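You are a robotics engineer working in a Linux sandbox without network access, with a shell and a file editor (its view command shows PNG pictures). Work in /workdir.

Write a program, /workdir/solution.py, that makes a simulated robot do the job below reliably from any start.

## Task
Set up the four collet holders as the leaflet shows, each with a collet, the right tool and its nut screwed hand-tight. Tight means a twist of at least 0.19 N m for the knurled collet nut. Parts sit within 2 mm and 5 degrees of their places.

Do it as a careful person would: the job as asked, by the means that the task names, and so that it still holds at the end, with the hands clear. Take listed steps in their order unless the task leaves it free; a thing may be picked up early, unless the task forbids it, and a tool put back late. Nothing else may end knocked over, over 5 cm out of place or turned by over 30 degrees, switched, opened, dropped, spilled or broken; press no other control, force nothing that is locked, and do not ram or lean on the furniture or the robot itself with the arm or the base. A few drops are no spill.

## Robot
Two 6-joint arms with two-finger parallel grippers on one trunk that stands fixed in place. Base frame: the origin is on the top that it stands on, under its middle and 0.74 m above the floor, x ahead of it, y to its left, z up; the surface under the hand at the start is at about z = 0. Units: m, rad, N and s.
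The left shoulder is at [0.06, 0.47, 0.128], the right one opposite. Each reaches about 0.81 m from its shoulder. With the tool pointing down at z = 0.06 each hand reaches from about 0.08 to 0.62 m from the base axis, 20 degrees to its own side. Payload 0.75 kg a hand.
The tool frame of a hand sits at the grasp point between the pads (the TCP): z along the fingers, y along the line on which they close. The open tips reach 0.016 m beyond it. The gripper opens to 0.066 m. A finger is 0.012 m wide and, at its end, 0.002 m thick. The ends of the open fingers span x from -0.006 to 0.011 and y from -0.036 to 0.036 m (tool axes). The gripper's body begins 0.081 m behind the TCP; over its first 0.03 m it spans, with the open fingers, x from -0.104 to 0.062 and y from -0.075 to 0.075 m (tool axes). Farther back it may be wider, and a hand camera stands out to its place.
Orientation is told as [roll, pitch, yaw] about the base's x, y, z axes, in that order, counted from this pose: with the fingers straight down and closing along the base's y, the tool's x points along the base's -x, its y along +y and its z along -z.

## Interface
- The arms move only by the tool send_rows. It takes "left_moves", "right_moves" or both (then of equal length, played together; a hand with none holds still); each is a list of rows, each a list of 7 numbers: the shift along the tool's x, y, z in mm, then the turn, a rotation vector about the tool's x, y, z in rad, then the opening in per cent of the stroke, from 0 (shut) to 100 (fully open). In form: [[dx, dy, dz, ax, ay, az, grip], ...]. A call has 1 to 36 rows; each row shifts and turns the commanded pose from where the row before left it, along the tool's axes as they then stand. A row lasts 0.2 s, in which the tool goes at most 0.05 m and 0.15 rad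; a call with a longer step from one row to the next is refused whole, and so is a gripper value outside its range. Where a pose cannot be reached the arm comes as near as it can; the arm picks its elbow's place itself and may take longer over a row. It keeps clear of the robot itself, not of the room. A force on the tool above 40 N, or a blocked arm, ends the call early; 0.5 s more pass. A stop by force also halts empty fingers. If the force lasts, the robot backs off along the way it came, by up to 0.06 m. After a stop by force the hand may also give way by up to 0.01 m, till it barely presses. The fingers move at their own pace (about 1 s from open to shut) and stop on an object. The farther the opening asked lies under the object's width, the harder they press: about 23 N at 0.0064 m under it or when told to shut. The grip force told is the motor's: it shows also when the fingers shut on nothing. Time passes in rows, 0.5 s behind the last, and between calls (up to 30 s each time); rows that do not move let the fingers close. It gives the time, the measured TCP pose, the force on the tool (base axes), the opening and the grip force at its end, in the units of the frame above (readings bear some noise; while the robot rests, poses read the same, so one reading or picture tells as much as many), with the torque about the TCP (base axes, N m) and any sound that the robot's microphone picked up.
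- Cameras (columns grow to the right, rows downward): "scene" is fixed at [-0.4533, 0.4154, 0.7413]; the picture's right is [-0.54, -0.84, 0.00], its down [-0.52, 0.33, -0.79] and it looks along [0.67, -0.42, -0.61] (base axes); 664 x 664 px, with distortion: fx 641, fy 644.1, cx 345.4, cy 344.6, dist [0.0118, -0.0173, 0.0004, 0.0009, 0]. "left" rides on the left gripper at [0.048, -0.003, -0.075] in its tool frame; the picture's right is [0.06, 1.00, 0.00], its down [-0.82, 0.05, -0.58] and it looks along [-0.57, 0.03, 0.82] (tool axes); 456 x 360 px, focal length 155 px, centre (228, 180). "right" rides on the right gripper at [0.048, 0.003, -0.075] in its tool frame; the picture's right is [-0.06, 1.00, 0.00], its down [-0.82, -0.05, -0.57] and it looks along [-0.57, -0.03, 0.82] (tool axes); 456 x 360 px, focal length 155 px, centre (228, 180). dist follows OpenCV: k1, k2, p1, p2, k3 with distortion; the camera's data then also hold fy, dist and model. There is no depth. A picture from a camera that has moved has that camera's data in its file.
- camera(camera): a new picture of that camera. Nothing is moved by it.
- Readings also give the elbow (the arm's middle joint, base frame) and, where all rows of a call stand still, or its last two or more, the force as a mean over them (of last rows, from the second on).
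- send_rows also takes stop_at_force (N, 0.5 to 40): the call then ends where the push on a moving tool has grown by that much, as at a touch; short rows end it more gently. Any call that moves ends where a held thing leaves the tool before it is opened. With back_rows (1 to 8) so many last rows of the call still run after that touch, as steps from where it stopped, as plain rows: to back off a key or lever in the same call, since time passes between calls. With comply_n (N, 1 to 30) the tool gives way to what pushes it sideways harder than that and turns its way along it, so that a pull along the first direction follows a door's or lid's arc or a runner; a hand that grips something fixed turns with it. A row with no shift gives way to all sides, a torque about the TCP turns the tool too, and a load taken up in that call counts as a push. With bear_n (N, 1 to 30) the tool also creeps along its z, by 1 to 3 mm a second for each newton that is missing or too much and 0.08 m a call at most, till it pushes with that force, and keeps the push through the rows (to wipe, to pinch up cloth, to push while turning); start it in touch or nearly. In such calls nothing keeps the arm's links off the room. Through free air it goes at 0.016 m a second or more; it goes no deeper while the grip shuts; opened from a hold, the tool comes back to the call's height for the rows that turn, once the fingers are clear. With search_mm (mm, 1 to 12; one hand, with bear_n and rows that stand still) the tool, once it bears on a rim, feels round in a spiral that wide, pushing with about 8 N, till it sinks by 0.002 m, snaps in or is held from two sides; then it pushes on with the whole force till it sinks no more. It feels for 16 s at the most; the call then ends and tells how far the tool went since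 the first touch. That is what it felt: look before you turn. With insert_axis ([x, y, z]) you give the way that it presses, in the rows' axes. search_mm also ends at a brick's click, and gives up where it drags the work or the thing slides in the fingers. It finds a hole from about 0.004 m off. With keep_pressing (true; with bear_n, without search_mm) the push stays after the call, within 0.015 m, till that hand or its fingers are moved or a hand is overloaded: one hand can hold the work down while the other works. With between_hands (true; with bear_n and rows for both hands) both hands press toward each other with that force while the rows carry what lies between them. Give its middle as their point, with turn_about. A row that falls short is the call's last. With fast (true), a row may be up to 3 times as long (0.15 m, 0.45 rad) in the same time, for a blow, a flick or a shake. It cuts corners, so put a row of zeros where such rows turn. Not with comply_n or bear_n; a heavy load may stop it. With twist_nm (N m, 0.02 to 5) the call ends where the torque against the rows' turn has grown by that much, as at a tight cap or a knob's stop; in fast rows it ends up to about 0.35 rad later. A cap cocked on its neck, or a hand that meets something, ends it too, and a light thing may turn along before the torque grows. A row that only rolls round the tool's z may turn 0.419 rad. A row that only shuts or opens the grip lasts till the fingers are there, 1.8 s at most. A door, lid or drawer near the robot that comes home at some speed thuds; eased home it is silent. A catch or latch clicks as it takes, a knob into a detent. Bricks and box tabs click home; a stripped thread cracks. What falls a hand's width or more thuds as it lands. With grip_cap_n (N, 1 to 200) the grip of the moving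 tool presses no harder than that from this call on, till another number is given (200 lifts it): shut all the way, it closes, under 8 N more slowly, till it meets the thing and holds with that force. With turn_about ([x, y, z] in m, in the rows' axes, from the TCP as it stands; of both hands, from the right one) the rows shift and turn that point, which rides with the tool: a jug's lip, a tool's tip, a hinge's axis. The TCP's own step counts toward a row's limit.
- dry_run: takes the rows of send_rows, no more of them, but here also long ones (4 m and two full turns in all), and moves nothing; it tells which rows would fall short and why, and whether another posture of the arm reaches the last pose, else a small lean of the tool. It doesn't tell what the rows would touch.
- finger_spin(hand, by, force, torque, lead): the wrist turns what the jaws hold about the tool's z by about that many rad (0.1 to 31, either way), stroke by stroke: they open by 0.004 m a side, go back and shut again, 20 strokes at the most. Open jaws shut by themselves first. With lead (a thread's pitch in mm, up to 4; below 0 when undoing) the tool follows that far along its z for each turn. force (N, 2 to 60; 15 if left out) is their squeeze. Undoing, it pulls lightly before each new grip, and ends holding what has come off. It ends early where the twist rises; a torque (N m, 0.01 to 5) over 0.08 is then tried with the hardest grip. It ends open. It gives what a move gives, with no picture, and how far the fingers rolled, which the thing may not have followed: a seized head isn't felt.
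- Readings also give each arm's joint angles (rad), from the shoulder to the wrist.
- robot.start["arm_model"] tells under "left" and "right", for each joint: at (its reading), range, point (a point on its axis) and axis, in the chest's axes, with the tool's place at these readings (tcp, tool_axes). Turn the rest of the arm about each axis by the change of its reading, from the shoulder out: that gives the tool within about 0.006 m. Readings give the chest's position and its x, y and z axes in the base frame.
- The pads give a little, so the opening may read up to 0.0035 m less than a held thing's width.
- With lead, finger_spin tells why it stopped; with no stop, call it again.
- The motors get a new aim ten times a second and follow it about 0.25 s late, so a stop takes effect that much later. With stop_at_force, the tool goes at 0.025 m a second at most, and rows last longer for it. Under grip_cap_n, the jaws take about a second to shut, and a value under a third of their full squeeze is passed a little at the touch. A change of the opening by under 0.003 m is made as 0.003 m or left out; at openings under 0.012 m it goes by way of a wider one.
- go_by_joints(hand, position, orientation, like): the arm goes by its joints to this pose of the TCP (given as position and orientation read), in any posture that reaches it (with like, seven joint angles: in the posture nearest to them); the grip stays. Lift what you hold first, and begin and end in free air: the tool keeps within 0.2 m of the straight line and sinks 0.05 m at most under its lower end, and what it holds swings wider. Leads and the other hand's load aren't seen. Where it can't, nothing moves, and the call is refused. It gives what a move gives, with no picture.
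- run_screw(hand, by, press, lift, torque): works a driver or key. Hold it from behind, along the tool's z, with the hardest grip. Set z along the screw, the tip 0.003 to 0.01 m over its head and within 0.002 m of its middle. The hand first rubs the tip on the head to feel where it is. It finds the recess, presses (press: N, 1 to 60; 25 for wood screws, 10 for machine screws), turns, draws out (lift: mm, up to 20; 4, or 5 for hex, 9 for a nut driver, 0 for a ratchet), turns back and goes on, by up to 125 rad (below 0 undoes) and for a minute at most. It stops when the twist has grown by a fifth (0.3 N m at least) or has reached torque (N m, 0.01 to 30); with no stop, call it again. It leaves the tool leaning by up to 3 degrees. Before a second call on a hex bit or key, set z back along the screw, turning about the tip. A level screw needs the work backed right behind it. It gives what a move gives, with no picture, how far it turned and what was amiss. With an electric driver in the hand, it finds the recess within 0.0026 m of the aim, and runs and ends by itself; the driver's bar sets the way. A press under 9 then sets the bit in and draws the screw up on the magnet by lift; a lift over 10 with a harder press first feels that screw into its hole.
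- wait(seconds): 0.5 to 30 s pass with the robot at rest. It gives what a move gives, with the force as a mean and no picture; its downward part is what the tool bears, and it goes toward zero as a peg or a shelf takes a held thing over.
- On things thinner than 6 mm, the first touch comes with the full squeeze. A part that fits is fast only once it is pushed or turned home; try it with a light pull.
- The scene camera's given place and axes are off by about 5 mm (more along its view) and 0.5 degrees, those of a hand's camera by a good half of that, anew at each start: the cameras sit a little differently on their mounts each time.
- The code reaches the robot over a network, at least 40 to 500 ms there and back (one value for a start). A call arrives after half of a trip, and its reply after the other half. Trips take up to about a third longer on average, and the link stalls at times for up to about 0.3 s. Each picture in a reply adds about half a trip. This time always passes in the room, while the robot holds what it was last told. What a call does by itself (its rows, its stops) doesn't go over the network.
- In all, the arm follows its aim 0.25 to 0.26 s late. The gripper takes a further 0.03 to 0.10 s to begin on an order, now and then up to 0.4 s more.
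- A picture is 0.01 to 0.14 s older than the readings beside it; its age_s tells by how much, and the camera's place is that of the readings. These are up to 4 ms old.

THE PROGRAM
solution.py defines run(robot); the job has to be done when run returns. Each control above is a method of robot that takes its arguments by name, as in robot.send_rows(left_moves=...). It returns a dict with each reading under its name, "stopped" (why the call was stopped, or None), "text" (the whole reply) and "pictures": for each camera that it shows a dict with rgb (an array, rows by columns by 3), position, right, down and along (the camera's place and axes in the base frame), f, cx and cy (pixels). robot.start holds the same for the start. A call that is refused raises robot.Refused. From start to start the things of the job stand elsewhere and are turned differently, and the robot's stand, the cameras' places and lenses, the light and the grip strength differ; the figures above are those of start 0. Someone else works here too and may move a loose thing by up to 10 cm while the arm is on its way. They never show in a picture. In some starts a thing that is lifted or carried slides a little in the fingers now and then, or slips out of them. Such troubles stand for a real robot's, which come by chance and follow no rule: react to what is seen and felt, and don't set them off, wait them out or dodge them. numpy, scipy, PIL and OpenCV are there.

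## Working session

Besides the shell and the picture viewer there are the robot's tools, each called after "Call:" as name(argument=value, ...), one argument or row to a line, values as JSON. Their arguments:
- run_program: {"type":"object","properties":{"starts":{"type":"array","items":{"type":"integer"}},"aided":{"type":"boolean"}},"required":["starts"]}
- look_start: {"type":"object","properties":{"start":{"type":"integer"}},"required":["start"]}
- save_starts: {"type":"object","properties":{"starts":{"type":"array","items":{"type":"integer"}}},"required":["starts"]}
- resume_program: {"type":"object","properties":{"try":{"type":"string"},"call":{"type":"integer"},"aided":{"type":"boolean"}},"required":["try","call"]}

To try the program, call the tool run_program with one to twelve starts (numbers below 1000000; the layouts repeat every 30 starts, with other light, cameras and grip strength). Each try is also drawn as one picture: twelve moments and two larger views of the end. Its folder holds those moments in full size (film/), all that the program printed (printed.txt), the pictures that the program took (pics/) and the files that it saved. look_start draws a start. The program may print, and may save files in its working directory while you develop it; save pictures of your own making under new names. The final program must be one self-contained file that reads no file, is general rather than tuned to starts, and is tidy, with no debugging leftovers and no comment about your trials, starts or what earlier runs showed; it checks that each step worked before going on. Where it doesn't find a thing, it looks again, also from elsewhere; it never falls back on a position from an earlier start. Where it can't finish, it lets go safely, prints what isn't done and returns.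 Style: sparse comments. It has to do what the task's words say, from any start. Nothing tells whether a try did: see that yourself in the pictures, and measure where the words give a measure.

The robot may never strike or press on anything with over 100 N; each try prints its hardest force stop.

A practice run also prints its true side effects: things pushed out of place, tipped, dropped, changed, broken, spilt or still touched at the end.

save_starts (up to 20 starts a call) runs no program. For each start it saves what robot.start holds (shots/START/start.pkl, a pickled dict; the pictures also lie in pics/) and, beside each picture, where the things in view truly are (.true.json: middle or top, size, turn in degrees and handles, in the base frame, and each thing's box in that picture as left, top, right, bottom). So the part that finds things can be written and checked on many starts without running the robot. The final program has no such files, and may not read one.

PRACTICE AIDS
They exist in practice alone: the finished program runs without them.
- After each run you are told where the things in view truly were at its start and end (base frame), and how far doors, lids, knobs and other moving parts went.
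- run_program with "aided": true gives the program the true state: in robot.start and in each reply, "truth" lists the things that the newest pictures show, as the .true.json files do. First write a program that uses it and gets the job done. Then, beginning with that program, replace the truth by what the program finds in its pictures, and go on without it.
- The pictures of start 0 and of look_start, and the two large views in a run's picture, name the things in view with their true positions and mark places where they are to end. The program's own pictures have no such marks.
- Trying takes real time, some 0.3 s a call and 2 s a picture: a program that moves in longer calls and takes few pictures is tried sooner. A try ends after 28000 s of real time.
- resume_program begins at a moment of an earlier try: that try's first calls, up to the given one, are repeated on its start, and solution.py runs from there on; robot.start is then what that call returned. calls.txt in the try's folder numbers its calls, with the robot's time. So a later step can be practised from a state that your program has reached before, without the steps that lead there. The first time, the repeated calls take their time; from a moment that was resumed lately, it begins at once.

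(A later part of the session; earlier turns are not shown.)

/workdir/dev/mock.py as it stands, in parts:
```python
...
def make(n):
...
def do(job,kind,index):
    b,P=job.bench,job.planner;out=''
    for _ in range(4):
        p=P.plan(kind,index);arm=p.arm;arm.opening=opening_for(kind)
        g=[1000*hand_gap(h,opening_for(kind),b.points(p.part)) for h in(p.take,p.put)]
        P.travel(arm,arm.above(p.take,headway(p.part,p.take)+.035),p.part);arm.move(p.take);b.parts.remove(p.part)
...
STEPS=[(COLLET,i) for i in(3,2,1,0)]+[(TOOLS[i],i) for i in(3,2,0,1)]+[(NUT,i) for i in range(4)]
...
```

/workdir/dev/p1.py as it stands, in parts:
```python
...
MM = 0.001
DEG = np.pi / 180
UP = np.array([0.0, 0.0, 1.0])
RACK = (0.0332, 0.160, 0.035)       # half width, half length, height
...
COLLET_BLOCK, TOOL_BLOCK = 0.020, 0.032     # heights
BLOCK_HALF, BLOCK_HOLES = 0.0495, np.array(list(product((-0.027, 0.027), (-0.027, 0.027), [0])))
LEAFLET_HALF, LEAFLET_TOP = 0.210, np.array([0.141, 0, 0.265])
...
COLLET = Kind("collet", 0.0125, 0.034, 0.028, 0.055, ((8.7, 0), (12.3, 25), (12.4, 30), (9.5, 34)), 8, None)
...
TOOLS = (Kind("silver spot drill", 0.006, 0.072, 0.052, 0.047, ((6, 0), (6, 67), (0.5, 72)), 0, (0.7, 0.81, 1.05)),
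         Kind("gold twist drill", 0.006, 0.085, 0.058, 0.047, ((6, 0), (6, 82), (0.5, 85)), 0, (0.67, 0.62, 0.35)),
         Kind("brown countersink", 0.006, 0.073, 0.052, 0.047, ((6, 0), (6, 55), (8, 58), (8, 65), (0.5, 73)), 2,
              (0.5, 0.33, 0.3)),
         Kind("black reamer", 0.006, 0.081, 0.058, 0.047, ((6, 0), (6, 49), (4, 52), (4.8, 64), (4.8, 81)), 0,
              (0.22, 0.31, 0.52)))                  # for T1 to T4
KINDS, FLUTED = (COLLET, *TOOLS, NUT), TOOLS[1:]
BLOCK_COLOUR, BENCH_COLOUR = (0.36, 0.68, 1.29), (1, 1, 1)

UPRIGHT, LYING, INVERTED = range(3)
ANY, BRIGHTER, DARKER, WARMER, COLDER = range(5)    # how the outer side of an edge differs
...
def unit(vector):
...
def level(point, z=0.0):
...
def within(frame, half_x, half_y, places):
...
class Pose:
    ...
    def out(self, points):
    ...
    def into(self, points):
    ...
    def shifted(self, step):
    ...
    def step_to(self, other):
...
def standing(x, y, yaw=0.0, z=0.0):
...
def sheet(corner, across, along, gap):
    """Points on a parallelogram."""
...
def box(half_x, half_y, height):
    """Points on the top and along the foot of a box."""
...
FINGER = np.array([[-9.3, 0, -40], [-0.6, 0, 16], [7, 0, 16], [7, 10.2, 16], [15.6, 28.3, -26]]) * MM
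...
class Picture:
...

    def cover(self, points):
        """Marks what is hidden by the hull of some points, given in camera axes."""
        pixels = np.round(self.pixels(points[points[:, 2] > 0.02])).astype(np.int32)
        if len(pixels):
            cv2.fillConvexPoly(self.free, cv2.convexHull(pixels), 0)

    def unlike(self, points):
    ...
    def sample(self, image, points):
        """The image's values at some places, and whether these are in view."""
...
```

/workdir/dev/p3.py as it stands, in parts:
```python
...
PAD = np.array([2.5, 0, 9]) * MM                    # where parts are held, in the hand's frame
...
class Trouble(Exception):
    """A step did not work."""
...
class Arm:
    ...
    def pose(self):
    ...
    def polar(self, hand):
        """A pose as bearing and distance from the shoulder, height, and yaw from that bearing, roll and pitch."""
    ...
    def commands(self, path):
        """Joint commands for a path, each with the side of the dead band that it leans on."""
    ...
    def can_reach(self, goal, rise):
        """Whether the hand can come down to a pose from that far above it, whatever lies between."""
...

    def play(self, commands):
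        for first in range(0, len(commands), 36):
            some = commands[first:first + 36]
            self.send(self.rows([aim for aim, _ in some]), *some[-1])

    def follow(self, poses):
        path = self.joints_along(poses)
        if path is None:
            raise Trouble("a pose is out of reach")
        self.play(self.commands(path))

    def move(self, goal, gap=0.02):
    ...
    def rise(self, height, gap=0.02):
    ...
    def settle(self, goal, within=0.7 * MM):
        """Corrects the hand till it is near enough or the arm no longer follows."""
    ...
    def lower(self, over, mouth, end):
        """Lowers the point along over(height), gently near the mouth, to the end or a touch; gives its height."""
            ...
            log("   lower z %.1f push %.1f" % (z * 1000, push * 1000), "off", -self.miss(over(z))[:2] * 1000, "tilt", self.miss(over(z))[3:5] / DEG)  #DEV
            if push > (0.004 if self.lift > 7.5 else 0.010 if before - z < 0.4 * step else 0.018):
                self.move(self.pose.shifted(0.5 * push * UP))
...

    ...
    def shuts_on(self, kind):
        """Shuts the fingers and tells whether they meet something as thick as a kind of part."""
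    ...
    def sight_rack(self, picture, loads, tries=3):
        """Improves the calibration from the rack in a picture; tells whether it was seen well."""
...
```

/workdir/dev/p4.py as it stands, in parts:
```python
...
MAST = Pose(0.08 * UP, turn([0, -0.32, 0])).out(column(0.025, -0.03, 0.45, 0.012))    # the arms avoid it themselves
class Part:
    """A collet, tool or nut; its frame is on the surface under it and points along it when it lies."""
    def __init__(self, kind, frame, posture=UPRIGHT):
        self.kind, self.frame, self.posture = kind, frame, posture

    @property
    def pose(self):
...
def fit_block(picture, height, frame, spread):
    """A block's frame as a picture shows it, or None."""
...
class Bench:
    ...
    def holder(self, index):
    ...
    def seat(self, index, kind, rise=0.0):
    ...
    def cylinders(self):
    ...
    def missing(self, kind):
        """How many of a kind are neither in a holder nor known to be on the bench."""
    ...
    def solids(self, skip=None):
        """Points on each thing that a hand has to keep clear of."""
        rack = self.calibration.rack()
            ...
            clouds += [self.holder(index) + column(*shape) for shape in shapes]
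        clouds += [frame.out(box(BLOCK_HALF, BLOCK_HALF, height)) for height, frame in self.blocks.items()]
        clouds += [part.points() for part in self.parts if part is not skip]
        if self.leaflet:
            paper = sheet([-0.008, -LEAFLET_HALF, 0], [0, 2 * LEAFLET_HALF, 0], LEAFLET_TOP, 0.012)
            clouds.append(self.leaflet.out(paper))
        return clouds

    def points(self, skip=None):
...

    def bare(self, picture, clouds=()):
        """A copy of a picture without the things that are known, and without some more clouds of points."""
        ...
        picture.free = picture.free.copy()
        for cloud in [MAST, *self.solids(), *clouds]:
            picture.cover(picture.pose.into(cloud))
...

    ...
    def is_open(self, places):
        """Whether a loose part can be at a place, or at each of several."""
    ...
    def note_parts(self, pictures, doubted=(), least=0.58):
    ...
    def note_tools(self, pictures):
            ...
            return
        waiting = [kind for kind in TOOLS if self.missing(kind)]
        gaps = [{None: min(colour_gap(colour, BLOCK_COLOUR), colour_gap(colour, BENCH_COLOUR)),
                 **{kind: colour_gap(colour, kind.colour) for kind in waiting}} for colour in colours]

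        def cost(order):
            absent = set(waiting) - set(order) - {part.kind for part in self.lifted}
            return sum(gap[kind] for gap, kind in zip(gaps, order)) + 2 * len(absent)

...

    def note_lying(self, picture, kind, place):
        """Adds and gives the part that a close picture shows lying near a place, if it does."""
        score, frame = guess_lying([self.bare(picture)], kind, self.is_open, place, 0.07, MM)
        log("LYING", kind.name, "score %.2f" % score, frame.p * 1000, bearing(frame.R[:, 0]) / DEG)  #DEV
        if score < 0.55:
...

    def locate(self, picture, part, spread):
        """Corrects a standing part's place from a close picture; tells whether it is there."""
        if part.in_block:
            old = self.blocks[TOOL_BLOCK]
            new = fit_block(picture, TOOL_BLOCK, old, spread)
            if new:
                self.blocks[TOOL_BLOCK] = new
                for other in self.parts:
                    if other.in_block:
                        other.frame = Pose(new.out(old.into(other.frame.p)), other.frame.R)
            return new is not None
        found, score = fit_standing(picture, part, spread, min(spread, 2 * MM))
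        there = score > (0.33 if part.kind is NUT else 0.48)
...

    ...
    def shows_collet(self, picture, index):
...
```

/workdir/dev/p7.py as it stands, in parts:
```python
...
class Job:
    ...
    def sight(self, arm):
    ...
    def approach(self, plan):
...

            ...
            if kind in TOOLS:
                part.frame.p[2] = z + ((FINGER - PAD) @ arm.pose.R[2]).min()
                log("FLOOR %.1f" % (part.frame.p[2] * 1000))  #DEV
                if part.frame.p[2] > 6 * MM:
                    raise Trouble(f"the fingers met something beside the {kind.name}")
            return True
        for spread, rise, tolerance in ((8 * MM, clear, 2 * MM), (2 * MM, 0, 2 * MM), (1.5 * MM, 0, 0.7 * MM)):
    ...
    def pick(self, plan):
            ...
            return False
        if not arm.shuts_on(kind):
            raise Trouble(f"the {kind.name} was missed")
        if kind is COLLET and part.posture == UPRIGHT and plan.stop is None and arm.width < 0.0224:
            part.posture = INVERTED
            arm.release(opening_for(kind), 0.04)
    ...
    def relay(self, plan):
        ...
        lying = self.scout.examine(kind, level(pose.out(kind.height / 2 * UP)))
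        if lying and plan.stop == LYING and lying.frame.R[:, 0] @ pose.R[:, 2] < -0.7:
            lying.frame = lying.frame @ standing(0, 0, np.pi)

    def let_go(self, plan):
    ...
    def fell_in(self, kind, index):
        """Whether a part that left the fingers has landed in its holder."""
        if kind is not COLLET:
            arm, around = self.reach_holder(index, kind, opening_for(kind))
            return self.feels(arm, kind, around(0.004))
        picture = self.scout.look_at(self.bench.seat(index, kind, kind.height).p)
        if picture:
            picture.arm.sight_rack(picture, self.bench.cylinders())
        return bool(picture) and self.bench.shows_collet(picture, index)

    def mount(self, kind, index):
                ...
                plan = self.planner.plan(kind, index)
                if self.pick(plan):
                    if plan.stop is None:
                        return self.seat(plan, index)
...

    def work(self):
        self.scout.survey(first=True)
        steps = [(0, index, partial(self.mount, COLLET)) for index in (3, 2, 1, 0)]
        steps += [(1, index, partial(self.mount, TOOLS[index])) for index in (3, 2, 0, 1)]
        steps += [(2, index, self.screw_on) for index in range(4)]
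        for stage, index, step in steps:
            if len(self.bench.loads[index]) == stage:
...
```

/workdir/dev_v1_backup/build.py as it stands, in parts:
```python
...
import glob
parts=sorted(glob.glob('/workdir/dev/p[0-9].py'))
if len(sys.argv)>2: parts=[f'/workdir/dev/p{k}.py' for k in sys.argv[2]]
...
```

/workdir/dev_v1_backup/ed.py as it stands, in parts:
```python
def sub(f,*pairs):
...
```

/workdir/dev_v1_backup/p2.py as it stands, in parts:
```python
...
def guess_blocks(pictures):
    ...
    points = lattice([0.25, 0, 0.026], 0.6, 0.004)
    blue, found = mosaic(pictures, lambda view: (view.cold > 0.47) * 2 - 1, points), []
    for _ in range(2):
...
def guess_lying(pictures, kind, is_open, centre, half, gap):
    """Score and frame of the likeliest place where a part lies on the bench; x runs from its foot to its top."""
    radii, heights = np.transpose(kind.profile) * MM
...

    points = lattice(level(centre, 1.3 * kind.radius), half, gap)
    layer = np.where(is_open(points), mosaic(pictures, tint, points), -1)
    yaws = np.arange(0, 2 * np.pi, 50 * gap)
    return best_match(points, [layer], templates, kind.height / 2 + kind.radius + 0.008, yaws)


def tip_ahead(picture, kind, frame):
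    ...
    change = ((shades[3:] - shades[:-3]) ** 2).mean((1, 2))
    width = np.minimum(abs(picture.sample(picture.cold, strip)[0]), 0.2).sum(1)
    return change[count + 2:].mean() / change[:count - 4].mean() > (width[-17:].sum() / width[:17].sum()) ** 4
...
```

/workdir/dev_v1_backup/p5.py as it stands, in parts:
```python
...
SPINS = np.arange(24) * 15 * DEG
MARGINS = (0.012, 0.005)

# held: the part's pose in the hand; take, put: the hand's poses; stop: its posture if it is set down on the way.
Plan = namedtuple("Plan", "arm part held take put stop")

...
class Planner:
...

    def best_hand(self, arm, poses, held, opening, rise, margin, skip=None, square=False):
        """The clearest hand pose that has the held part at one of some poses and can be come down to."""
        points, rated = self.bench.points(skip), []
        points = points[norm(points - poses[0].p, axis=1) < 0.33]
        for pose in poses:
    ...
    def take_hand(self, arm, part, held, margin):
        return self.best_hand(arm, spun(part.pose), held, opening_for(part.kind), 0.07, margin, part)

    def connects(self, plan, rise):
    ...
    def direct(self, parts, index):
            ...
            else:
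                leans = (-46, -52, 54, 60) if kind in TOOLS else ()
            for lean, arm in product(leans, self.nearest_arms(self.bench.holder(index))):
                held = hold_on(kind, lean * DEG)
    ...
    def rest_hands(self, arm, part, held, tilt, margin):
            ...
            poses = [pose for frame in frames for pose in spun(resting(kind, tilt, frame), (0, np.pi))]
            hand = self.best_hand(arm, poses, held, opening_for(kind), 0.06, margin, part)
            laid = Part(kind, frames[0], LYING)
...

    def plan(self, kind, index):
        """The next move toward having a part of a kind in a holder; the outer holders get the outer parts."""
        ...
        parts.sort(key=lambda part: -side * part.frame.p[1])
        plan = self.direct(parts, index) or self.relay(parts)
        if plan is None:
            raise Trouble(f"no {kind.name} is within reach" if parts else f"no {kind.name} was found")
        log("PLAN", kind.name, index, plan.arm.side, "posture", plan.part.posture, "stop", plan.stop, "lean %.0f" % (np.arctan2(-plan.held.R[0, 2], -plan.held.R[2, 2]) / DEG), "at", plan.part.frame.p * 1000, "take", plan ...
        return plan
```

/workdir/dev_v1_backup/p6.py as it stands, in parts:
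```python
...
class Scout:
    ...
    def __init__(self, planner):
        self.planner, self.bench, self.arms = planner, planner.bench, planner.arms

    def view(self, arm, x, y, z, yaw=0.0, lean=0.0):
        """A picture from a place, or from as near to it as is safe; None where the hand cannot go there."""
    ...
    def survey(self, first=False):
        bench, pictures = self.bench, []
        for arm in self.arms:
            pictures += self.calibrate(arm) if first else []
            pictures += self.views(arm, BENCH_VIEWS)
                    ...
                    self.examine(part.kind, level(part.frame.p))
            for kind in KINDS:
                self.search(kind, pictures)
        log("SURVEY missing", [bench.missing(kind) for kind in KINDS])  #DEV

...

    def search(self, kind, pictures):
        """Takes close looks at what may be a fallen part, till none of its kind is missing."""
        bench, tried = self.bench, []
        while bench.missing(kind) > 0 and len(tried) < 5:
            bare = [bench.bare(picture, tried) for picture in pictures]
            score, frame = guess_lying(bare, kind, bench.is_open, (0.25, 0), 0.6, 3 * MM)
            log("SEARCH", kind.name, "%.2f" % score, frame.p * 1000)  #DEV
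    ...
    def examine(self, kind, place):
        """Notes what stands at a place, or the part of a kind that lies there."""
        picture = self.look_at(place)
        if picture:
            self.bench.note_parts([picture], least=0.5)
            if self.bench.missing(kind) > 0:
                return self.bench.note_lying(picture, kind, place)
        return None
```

```bash
cd /workdir && rm -rf dev_v2_backup && mkdir dev_v2_backup && cp dev/p[1-7].py dev_v2_backup/ && cat > /tmp/e2.py <<'E'
import sys; sys.path.insert(0,'/workdir/dev')
from ed import sub
sub('p1.py','''    def cover(self, points):
        """Marks what is hidden by the hull of some points, given in camera axes."""
        pixels = np.round(self.pixels(points[points[:, 2] > 0.02])).astype(np.int32)
        if len(pixels):
            cv2.fillConvexPoly(self.free, cv2.convexHull(pixels), 0)
''','''    def hull(self, points):
        """Which pixels lie within the hull of some points, given in camera axes."""
        mask = np.zeros(self.free.shape, np.uint8)
        pixels = np.round(self.pixels(points[points[:, 2] > 0.02])).astype(np.int32)
        if len(pixels):
            cv2.fillConvexPoly(mask, cv2.convexHull(pixels), 1)
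        return mask > 0

    def cover(self, points):
        self.free[self.hull(points)] = 0
''','''BLOCK_COLOUR, BENCH_COLOUR = (0.36, 0.68, 1.29), (1, 1, 1)
''','''BLOCK_COLOUR, BENCH_COLOUR = (0.36, 0.68, 1.29), (1, 1, 1)
BLUE = 0.47                         # only the blocks are colder in colour
''')
sub('p2.py','(view.cold > 0.47) * 2 - 1','(view.cold > BLUE) * 2 - 1',
'''    """Score and frame of the likeliest place where a part lies on the bench; x runs from its foot to its top."""''',
'''    """Score and frame of the likeliest place where a part lies, level with a centre; x runs from foot to top."""''',
'''    points = lattice(level(centre, 1.3 * kind.radius), half, gap)
''','''    points = lattice(centre + 1.3 * kind.radius * UP, half, gap)
''','''    return best_match(points, [layer], templates, kind.height / 2 + kind.radius + 0.008, yaws)
''','''    score, frame = best_match(points, [layer], templates, kind.height / 2 + kind.radius + 0.008, yaws)
    return score, frame.shifted(centre[2] * UP)
''','''abs(picture.sample(picture.cold, strip)[0])''','''abs(picture.sample(picture.cold * (picture.cold < BLUE), strip)[0])''')
sub('p3.py','''    def play(self, commands):
        for first in range(0, len(commands), 36):
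            some = commands[first:first + 36]
''','''    def play(self, commands):
        steps, last = [], self.aim
        for aim, slack in commands:
            step = self.chain.forward(last)[0].step_to(self.chain.forward(aim)[0])
            count = int(max(norm(step[:3]) / 0.048, norm(step[3:]) / 0.145)) + 1
            steps += [(last + (aim - last) * (k + 1) / count, slack) for k in range(count)]
            last = aim
        for first in range(0, len(steps), 36):
            some = steps[first:first + 36]
''','''            if push > (0.004 if self.lift > 7.5 else''','''            if self.lift > 22 or push > (0.004 if self.lift > 7.5 else''')
sub('p4.py','''        self.kind, self.frame, self.posture = kind, frame, posture
''','''        self.kind, self.frame, self.posture = kind, frame, posture
        self.laid_out = False           # by a hand, so that it lies flat and free
''','''        """Points on each thing that a hand has to keep clear of."""''','''        """Points on each thing that a hand has to keep clear of; skip is a part or a block's frame."""''',
'''        clouds += [frame.out(box(BLOCK_HALF, BLOCK_HALF, height)) for height, frame in self.blocks.items()]
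''','''        clouds += [frame.out(box(BLOCK_HALF, BLOCK_HALF, height))
                   for height, frame in self.blocks.items() if frame is not skip]
''','''        if self.leaflet:
            paper = sheet([-0.008, -LEAFLET_HALF, 0], [0, 2 * LEAFLET_HALF, 0], LEAFLET_TOP, 0.012)
            clouds.append(self.leaflet.out(paper))
        return clouds
''','''        return clouds + self.paper(LEAFLET_HALF)

    def paper(self, half):
        return [self.leaflet.out(sheet([-0.008, -half, 0], [0, 2 * half, 0], LEAFLET_TOP, 0.012))] if self.leaflet else []
''','''    def bare(self, picture, clouds=()):''','''    def bare(self, picture, clouds=(), skip=None):''',
'''[MAST, *self.solids(), *clouds]''','''[MAST, *self.solids(skip), *self.paper(LEAFLET_HALF + 0.03), *clouds]''',
'''        waiting = [kind for kind in TOOLS if self.missing(kind)]
''','''        lifted, mistaken = ({part.kind for part in parts} for parts in (self.lifted, self.mistaken))
        waiting = [kind for kind in TOOLS if self.missing(kind) and kind not in lifted & mistaken]
''','''set(order) - {part.kind for part in self.lifted}''','''set(order) - lifted''',
'''    def note_lying(self, picture, kind, place):
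        """Adds and gives the part that a close picture shows lying near a place, if it does."""
        score, frame = guess_lying([self.bare(picture)], kind, self.is_open, place, 0.07, MM)
''','''    def guess_on_block(self, picture, kind, height):
        """Score and frame of a part that lies on a block; there even a flank that mirrors the bench stands out."""
        block, half = self.blocks[height], BLOCK_HALF - 3 * MM
        view = self.bare(picture, skip=block)
        top = view.hull(view.pose.into(block.out(box(half, half, 0) + height * UP)))
        view.cold = np.where(top & (abs(view.cold) < 0.09), 0.2, view.cold * (view.cold < BLUE))
        score, frame = guess_lying([view], kind, partial(within, block, 0.1, 0.1), level(block.p, height), 0.1, MM)
        return score * within(block, half, half, frame.p), frame

    def note_lying(self, picture, kind, place):
        """Adds and gives the part that a close picture shows lying near a place, if it does."""
        blocks = [height for height, block in self.blocks.items() if norm(level(block.p - place)) < 0.13]
        guesses = [self.guess_on_block(picture, kind, height) for height in blocks if self.refit(picture, height)]
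        score, frame = guess_lying([self.bare(picture)], kind, self.is_open, level(place), 0.12, MM)
        guesses.append((score * (norm(level(frame.p - place)) < 0.07), frame))
        score, frame = max(guesses, key=lambda guess: guess[0])
''','''    def locate(self, picture, part, spread):
        """Corrects a standing part's place from a close picture; tells whether it is there."""
        if part.in_block:
            old = self.blocks[TOOL_BLOCK]
            new = fit_block(picture, TOOL_BLOCK, old, spread)
            if new:
                self.blocks[TOOL_BLOCK] = new
                for other in self.parts:
                    if other.in_block:
                        other.frame = Pose(new.out(old.into(other.frame.p)), other.frame.R)
            return new is not None
''','''    def refit(self, picture, height, spread=6 * MM):
        """Corrects the place of a block and its tools from a close picture; tells whether it is there."""
        old = self.blocks[height]
        new = fit_block(picture, height, old, spread)
        if new:
            self.blocks[height] = new
            for part in self.parts:
                if part.in_block and height == TOOL_BLOCK:
                    part.frame = Pose(new.out(old.into(part.frame.p)), part.frame.R)
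        return new is not None

    def locate(self, picture, part, spread):
        """Corrects a standing part's place from a close picture; tells whether it is there."""
        if part.in_block:
            return self.refit(picture, TOOL_BLOCK, spread)
''')
sub('p5.py','''# held: the part's pose in the hand; take, put: the hand's poses; stop: its posture if it is set down on the way.
''','''# held: the part's pose in the hand, or None if it is shoved; take, put: the hand's poses at the two ends;
# stop: the part's posture if it does not go on to a holder.
''','''margin, skip=None, square=False):
        """The clearest hand pose that has the held part at one of some poses and can be come down to."""
        points, rated = self.bench.points(skip), []
''','''margin, points=None, square=False):
        """The clearest hand pose that has the held part at one of some poses and can be come down to."""
        points, rated = self.bench.points() if points is None else points, []
''','''        return self.best_hand(arm, spun(part.pose), held, opening_for(part.kind), 0.07, margin, part)
''','''        points = self.bench.points(part)
        above = points[points[:, 2] > part.frame.p[2] + 3 * MM]
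        return self.best_hand(arm, spun(part.pose), held, opening_for(part.kind), 0.07, margin, above)
''','''opening_for(kind), 0.06, margin, part)''','''opening_for(kind), 0.06, margin, self.bench.points(part))''',
'''if kind in TOOLS else ()
            for lean''','''if kind in TOOLS and part.laid_out else ()
            for lean''',
'''    def plan(self, kind, index):''','''    def ways_out(self, part):
        """Directions in which a lying part is free to slide, the roomiest first, each with its extent that way."""
        points, ways = self.bench.points(part), []
        tree = cKDTree(points[points[:, 2] < 0.04, :2])
        spine = part.pose.out(np.outer(np.linspace(0, part.kind.height, 15), UP))
        for axis, sign in product((0, 1), (1, -1)):
            way, extent = sign * part.frame.R[:, axis], part.kind.radius if axis else part.kind.height / 2
            room = np.array([tree.query((spine + way * far)[:, :2])[0] for far in np.linspace(0, SHOVE, 8)])
            end = part.frame.p + SHOVE * way
            if room.min() > min(room[0].min(), part.kind.radius) - 1.5 * MM and self.bench.is_open(end):
                ways.append((np.minimum(room[-1], 0.05).mean() - 0.1 * norm(end - [0.22, 0, 0]), way, extent))
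        return [way[1:] for way in sorted(ways, key=lambda way: -way[0])]

    def shove(self, parts):
        """A plan that pushes one of some lying parts out of a cramped place with the shut fingertips."""
        lying = [part for part in parts if part.posture == LYING and not part.frame.p[2]]
        for margin, part in product((0.008, 0.003), lying):
            arms, others = self.nearest_arms(part.frame.p), self.bench.points(part)
            for (way, extent), back in product(self.ways_out(part), (0.01, 0.02)):
                start, stroke = part.frame.shifted(-(extent + back) * way), (SHOVE + back - 0.005) * way
                swept = np.vstack([part.points(), *(others - share * stroke for share in np.linspace(0, 1, 5))])
                for lean, arm in product((0, 15, -15, 35, -35), arms):
                    take = self.best_hand(arm, spun(start), hold_on(part.kind, lean * DEG, 0.009), 0, 0.07, margin, swept)
                    if take and self.route(arm, arm.above(take, 0.07), arm.width) and arm.can_reach(take.shifted(stroke), 0.07):
                        return Plan(arm, part, None, take, take.shifted(stroke), LYING)
        return None

    def plan(self, kind, index):''',
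'''self.direct(parts, index) or self.relay(parts)''','''self.direct(parts, index) or self.relay(parts) or self.shove(parts)''',
'''        log("PLAN", kind.name,''','''        if plan.held is None: log("PLAN shove", kind.name, plan.arm.side, plan.part.frame.p * 1000, (plan.put.p - plan.take.p) * 1000, "take", plan.arm.polar(plan.take)[3:] / DEG); return plan  #DEV
        log("PLAN", kind.name,''',
'''MARGINS = (0.012, 0.005)
''','''MARGINS = (0.012, 0.005)
SHOVE = 0.045
''')
sub('p6.py','''planner, planner.bench, planner.arms
''','''planner, planner.bench, planner.arms
        self.pictures = []
''','''        bench, pictures = self.bench, []
        for arm in self.arms:
            pictures += self.calibrate''','''        bench, pictures = self.bench, self.pictures
        pictures.clear()
        for arm in self.arms:
            pictures += self.calibrate''',
'''            for kind in KINDS:
                self.search(kind, pictures)
''','''            for kind in KINDS:
                self.search(kind)
''','''    def search(self, kind, pictures):
        """Takes close looks at what may be a fallen part, till none of its kind is missing."""
        bench, tried = self.bench, []
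''','''    def search(self, kind):
        """Takes close looks at the blocks and at what may be a fallen part, till none of its kind is missing."""
        bench, tried = self.bench, []
        for height in sorted(bench.blocks, reverse=kind in TOOLS):
            if bench.missing(kind) > 0:
                self.examine(kind, level(bench.blocks[height].p, height + 0.03))
''','''for picture in pictures]
            score, frame = guess_lying(bare, kind, bench.is_open, (0.25, 0), 0.6, 3 * MM)''','''for picture in self.pictures]
            score, frame = guess_lying(bare, kind, bench.is_open, np.array([0.25, 0, 0]), 0.6, 3 * MM)''',
'''        picture = self.look_at(place)
        if picture:
            self.bench.note_parts([picture], least=0.5)
            if self.bench.missing(kind) > 0:
                return self.bench.note_lying(picture, kind, place)
        return None
''','''        bench, picture = self.bench, self.look_at(place)
        if picture is None:
            return None
        if within(bench.calibration.rack(), RACK[0] + 0.06, RACK[1] + 0.06, place):
            picture.arm.sight_rack(picture, bench.cylinders())
        self.pictures.append(picture)
        bench.note_parts([picture], least=0.5)
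        return bench.note_lying(picture, kind, place) if bench.missing(kind) > 0 else None
''')
sub('p7.py','''                part.frame.p[2] = z + ((FINGER - PAD) @ arm.pose.R[2]).min()
                log("FLOOR %.1f" % (part.frame.p[2] * 1000))  #DEV
                if part.frame.p[2] > 6 * MM:
                    raise Trouble(f"the fingers met something beside the {kind.name}")
''','''                floor = z + ((FINGER - PAD) @ arm.pose.R[2]).min()
                log("FLOOR %.1f" % (floor * 1000))  #DEV
                if floor > part.frame.p[2] + 6 * MM:
                    raise Trouble(f"the fingers met something beside the {kind.name}")
                part.frame.p[2] = floor
''','''        if not arm.shuts_on(kind):
            raise Trouble(f"the {kind.name} was missed")
''','''        if not arm.shuts_on(kind):
            self.bench.mistaken += [part] * part.in_block
            raise Trouble(f"the {kind.name} was missed")
''','''        if lying and plan.stop == LYING and lying.frame.R[:, 0] @ pose.R[:, 2] < -0.7:
            lying.frame = lying.frame @ standing(0, 0, np.pi)
''','''        if lying:
            lying.laid_out = True
            if plan.part.laid_out and plan.stop == LYING and lying.frame.R[:, 0] @ pose.R[:, 2] < -0.7:
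                lying.frame = lying.frame @ standing(0, 0, np.pi)

    def shove(self, plan):
        arm, part, stroke, low = plan.arm, plan.part, plan.put.p - plan.take.p, plan.take.out(PAD)[2]
        arm.opening = 0
        self.planner.travel(arm, arm.above(plan.take, 0.07))
        arm.settle(plan.take.shifted(0.04 * UP), 1.2 * MM)
        arm.lower(lambda z: plan.take.shifted((z - low) * UP), low + 3 * MM, low)
        arm.move(arm.pose.shifted(stroke), 0.003)
        arm.rise(0.07)
        self.bench.parts.remove(part)
        self.scout.examine(part.kind, part.frame.p + stroke)
''','''        if kind is not COLLET:
            arm, around = self.reach_holder(index, kind, opening_for(kind))
            return self.feels(arm, kind, around(0.004))
        picture = self.scout.look_at(self.bench.seat(index, kind, kind.height).p)
        if picture:
            picture.arm.sight_rack(picture, self.bench.cylinders())
        return bool(picture) and self.bench.shows_collet(picture, index)
''','''        arm, around = self.reach_holder(index, kind, opening_for(kind))
        felt = self.feels(arm, kind, around(0.004))
        return felt and (kind is not COLLET or self.bench.shows_collet(self.sight(arm), index))
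''','''                if self.pick(plan):
''','''                if plan.held is None:
                    self.shove(plan)
                elif self.pick(plan):
''','''        steps = [(0, index, partial(self.mount, COLLET)) for index in (3, 2, 1, 0)]
        steps += [(1, index, partial(self.mount, TOOLS[index])) for index in (3, 2, 0, 1)]
        steps += [(2, index, self.screw_on) for index in range(4)]
''','''        steps = 2 * [(0, index, partial(self.mount, COLLET)) for index in (3, 2, 1, 0)]
        steps += 2 * [(1, index, partial(self.mount, TOOLS[index])) for index in (3, 2, 0, 1)]
        steps += 2 * [(2, index, self.screw_on) for index in range(4)]
''','''    def work(self):
''','''    def work(self):
        """Goes through each stage twice, so that a step that failed is tried again once the others are done."""
''')
E
cd dev && python3 /tmp/e2.py && cd .. && python3 dev/build.py final && awk 'length>120{print FILENAME": "FNR": "length}' solution.py
```

```text
1949 lines
solution.py: 1158: 122
solution.py: 1507: 122
solution.py: 1508: 128
```

```bash
cd /workdir && cat > /tmp/e3.py <<'E'
import sys; sys.path.insert(0,'/workdir/dev')
from ed import sub
sub('p4.py','''        return [self.leaflet.out(sheet([-0.008, -half, 0], [0, 2 * half, 0], LEAFLET_TOP, 0.012))] if self.leaflet else []
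''','''        points = sheet([-0.008, -half, 0], [0, 2 * half, 0], LEAFLET_TOP, 0.012)
        return [self.leaflet.out(points)] if self.leaflet else []
''')
sub('p5.py','''                    take = self.best_hand(arm, spun(start), hold_on(part.kind, lean * DEG, 0.009), 0, 0.07, margin, swept)
                    if take and self.route(arm, arm.above(take, 0.07), arm.width) and arm.can_reach(take.shifted(stroke), 0.07):
                        return Plan(arm, part, None, take, take.shifted(stroke), LYING)
''','''                    tips = hold_on(part.kind, lean * DEG, 0.009)
                    take = self.best_hand(arm, spun(start), tips, 0, 0.07, margin, swept)
                    put = take and take.shifted(stroke)
                    if put and arm.can_reach(put, 0.07) and self.route(arm, arm.above(take, 0.07), arm.width):
                        return Plan(arm, part, None, take, put, LYING)
''')
sub('p7.py','''            self.bench.mistaken += [part] * part.in_block
''','''            if part.in_block:
                self.bench.mistaken.append(part)
''','''        arm.settle(plan.take.shifted(0.04 * UP), 1.2 * MM)
        arm.lower(lambda z: plan.take.shifted((z - low) * UP), low + 3 * MM, low)
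        arm.move(arm.pose.shifted(stroke), 0.003)
        arm.rise(0.07)
''','''        try:
            arm.settle(plan.take.shifted(0.04 * UP), 1.2 * MM)
            arm.lower(lambda z: plan.take.shifted((z - low) * UP), low + 3 * MM, low)
            arm.move(arm.pose.shifted(stroke), 0.003)
        finally:
            arm.rise(0.07)
''')
sub('mock.py','''    for _ in range(4):
        p=P.plan(kind,index);arm=p.arm;arm.opening=opening_for(kind)
''','''    for _ in range(8):
        p=P.plan(kind,index);arm=p.arm;arm.opening=opening_for(kind)
        if p.held is None:
            P.travel(arm,arm.above(p.take,.07));arm.move(p.take);arm.move(p.put);arm.rise(.07);d=unit(p.put.p-p.take.p)
            p.part.frame=p.part.frame.shifted(SHOVE*d);out+='S%s>'%('x' if abs(d@p.part.frame.R[:,0])>.7 else 'y');continue
''','''p.stop));out+='>\'''','''p.stop));b.parts[-1].laid_out=True;out+='>\'''')
E
cd dev && python3 /tmp/e3.py && cat > t44.py <<'E'
from mock import *
def prepare(n,kind,index):
    job=make(n);b=job.bench
    for k,i in STEPS:
        if (k,i)==(kind,index): break
        b.loads[i].append(k);b.parts.remove(max((p for p in b.parts if p.kind is k),key=lambda p:-p.frame.p[1]))
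    old=max((p for p in b.parts if p.kind is kind),key=lambda p:-p.frame.p[1]);b.parts.remove(old)
    return job,old
def attempt(job,kind,index,tag):
    t0=time.time()
    try: o=do(job,kind,index)
    except Trouble as t: o='!'+str(t)
    print(tag,kind.name[:6],o,'%.0fs %d'%(time.time()-t0,job.robot.n),flush=True);return o
CASES=[(366,2,[.255,-.16,0],117),(24,2,[.253,-.334,.032],132),(24,0,[.319,-.228,0],-110),(31,0,[.191,-.147,0],88),(62,2,[.311,-.156,0],143),(62,0,[.312,-.212,.032],138),(63,1,[.298,-.385,.032],-154),(63,'c0',[.304,.156,0],-176),(64,3,[.113,-.151,0],22),(64,1,[.144,-.212,.032],-100),(70,2,[.366,-.328,0],54),(70,0,[.331,-.396,.032],23),(86,'c0',[.331,.268,.02],-119),(62,'c1',[.37,.391,.02],132)]
if __name__=='__main__':
  if sys.argv[1]=='cases':
    for n,i,p,yaw in CASES:
        kind,index=(COLLET,int(i[1])) if isinstance(i,str) else (TOOLS[i],i)
        job,_=prepare(n%30,kind,index)
        if kind is COLLET: job.bench.parts=[q for q in job.bench.parts if q.kind is not COLLET]
        job.bench.parts.append(Part(kind,standing(*p[:2],yaw*DEG,p[2]),LYING));attempt(job,kind,index,n)
  else:
    for n in eval(sys.argv[1]):
        rng=np.random.default_rng(n);kind,index=STEPS[rng.choice([3,4,5,6,7,11])]
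        job,old=prepare(n%30,kind,index);b=job.bench;pts=b.points();tree=cKDTree(pts[pts[:,2]<.04,:2])
        while 1:
            part=Part(kind,standing(*(old.frame.p[:2]+rng.normal(0,.06,2)),rng.uniform(0,6.3)),LYING)
            d=tree.query(part.pose.out(np.outer(np.linspace(0,kind.height,15),UP))[:,:2])[0].min()
            if kind.radius<d<kind.radius+.012 and b.is_open(part.frame.p): break
        b.parts.append(part);attempt(job,kind,index,'%d %s'%(n,np.round(part.frame.p[:2]*1000)))
E
(OMP_NUM_THREADS=1 timeout 560 python3 t44.py cases > /tmp/a.txt 2>&1 &) ; OMP_NUM_THREADS=1 timeout 540 python3 t44.py "range(0,24)" > /tmp/b.txt 2>&1; cat /tmp/a.txt /tmp/b.txt
```

```text
366 brown  r-79(7,7)>r-46 3s 14
24 brown  r92(0,35)>r-46 2s 15
24 silver !no silver spot drill is within reach 7s 0
31 silver !no silver spot drill is within reach 27s 9
62 brown  !no brown countersink is within reach 4s 0
62 silver r-86(0,29)>r-46 1s 17
63 gold t r-86(0,78)>r-46 1s 18
0 [214. 137.] nut l-105>l-46>r-0 2s 21
1 [ 262. -238.] brown  r-84>r-46 1s 14
2 [65. 53.] nut l59>l20 2s 18
3 [ 241. -406.] gold t r94>r-46 1s 18
4 [ 118. -160.] gold t Sx>r-86>r-46 4s 20
5 [ 235. -392.] gold t r-86>r-46 1s 17
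6 [ 177. -368.] brown  r73>r-46 2s 23
7 [225. 102.] nut !loop l-46>l4>l4>l4>l4>l4>l4>l4> 12s 196
8 [ 240. -358.] gold t r-86>r-46 2s 16
9 [ 327. -378.] brown  r-84>r-46 2s 15
10 [ 226. -461.] gold t r-86>r-46 1s 15
11 [423. 342.] collet !no collet is within reach 2s 0
12 [ 392. -334.] silver r-86>r-46 2s 17
13 [281. 171.] nut Sx>l-46>r10 4s 18
14 [365. 241.] collet l66(6,13)>l-0 1s 15
15 [263. -82.] nut r-105(12,10)>r-46>r-0 2s 21
16 [ 526. -260.] silver Sy>r-86>r-46 3s 26
17 [ 126. -210.] gold t r99>r-46 1s 14
Traceback (most recent call last):
  File "/workdir/dev/t44.py", line 25, in <module>
    job,old=prepare(n%30,kind,index);b=job.bench;pts=b.points();tree=cKDTree(pts[pts[:,2]<.04,:2])
            ~~~~~~~^^^^^^^^^^^^^^^^^
  File "/workdir/dev/t44.py", line 6, in prepare
    b.loads[i].append(k);b.parts.remove(max((p for p in b.parts if p.kind is k),key=lambda p:-p.frame.p[1]))
                                        ~~~^^^^^^^^^^^^^^^^^^^^^^^^^^^^^^^^^^^^^^^^^^^^^^^^^^^^^^^^^^^^^^^^
ValueError: max() iterable argument is empty
```

```bash
cd /workdir; ls; ls dev; wc -l dev/p?.py
```

```text
dev
dev_v1_backup
dev_v2_backup
pics
runs
shots
solution.py
start0
v
an1.py
an10.py
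an11.py
an12.py
an13.py
an14.py
an15.py
an16.py
an17.py
an18.py
an2.py
an3.py
an4.py
an5.py
an6.py
an7.py
an8.py
an9.py
base.py
build.py
cal0.pkl
cl.py
dbg.py
ed.py
edge0.py
fallen.pkl
final_v1.py
held.pkl
kin.py
lay.py
ld.py
lg.sh
mock.py
p1.py
p1_old.txt
p2.py
p2_old.txt
p3.py
p3_old.txt
p4.py
p4_old.txt
p5.py
p6.py
p7.py
plot.py
pv.py
quiet.txt
racks.pkl
sheet.py
t1.py
t10.py
t11.py
t12.py
t13.py
t14.py
t15.py
t16.py
t17.py
t18.py
t19.py
t2.py
t20.py
t21.py
t22.py
t23.py
t24.py
t25.py
t3.py
t30.py
t31.py
t32.py
t33.py
t34.py
t35.py
t36.py
t37.py
t38.py
t39.py
t4.py
t40.py
t41.py
t42.py
t43.py
t44.py
t5.py
t6.py
t7.py
t8.py
t9.py
unused.py
x0.py
x1.py
x10.py
x2.py
x3.py
x4.py
x5.py
x6.py
x7.py
x9.py
  427 dev/p1.py
  278 dev/p2.py
  349 dev/p3.py
  252 dev/p4.py
  242 dev/p5.py
  136 dev/p6.py
  320 dev/p7.py
   11 dev/pv.py
 2015 total
```

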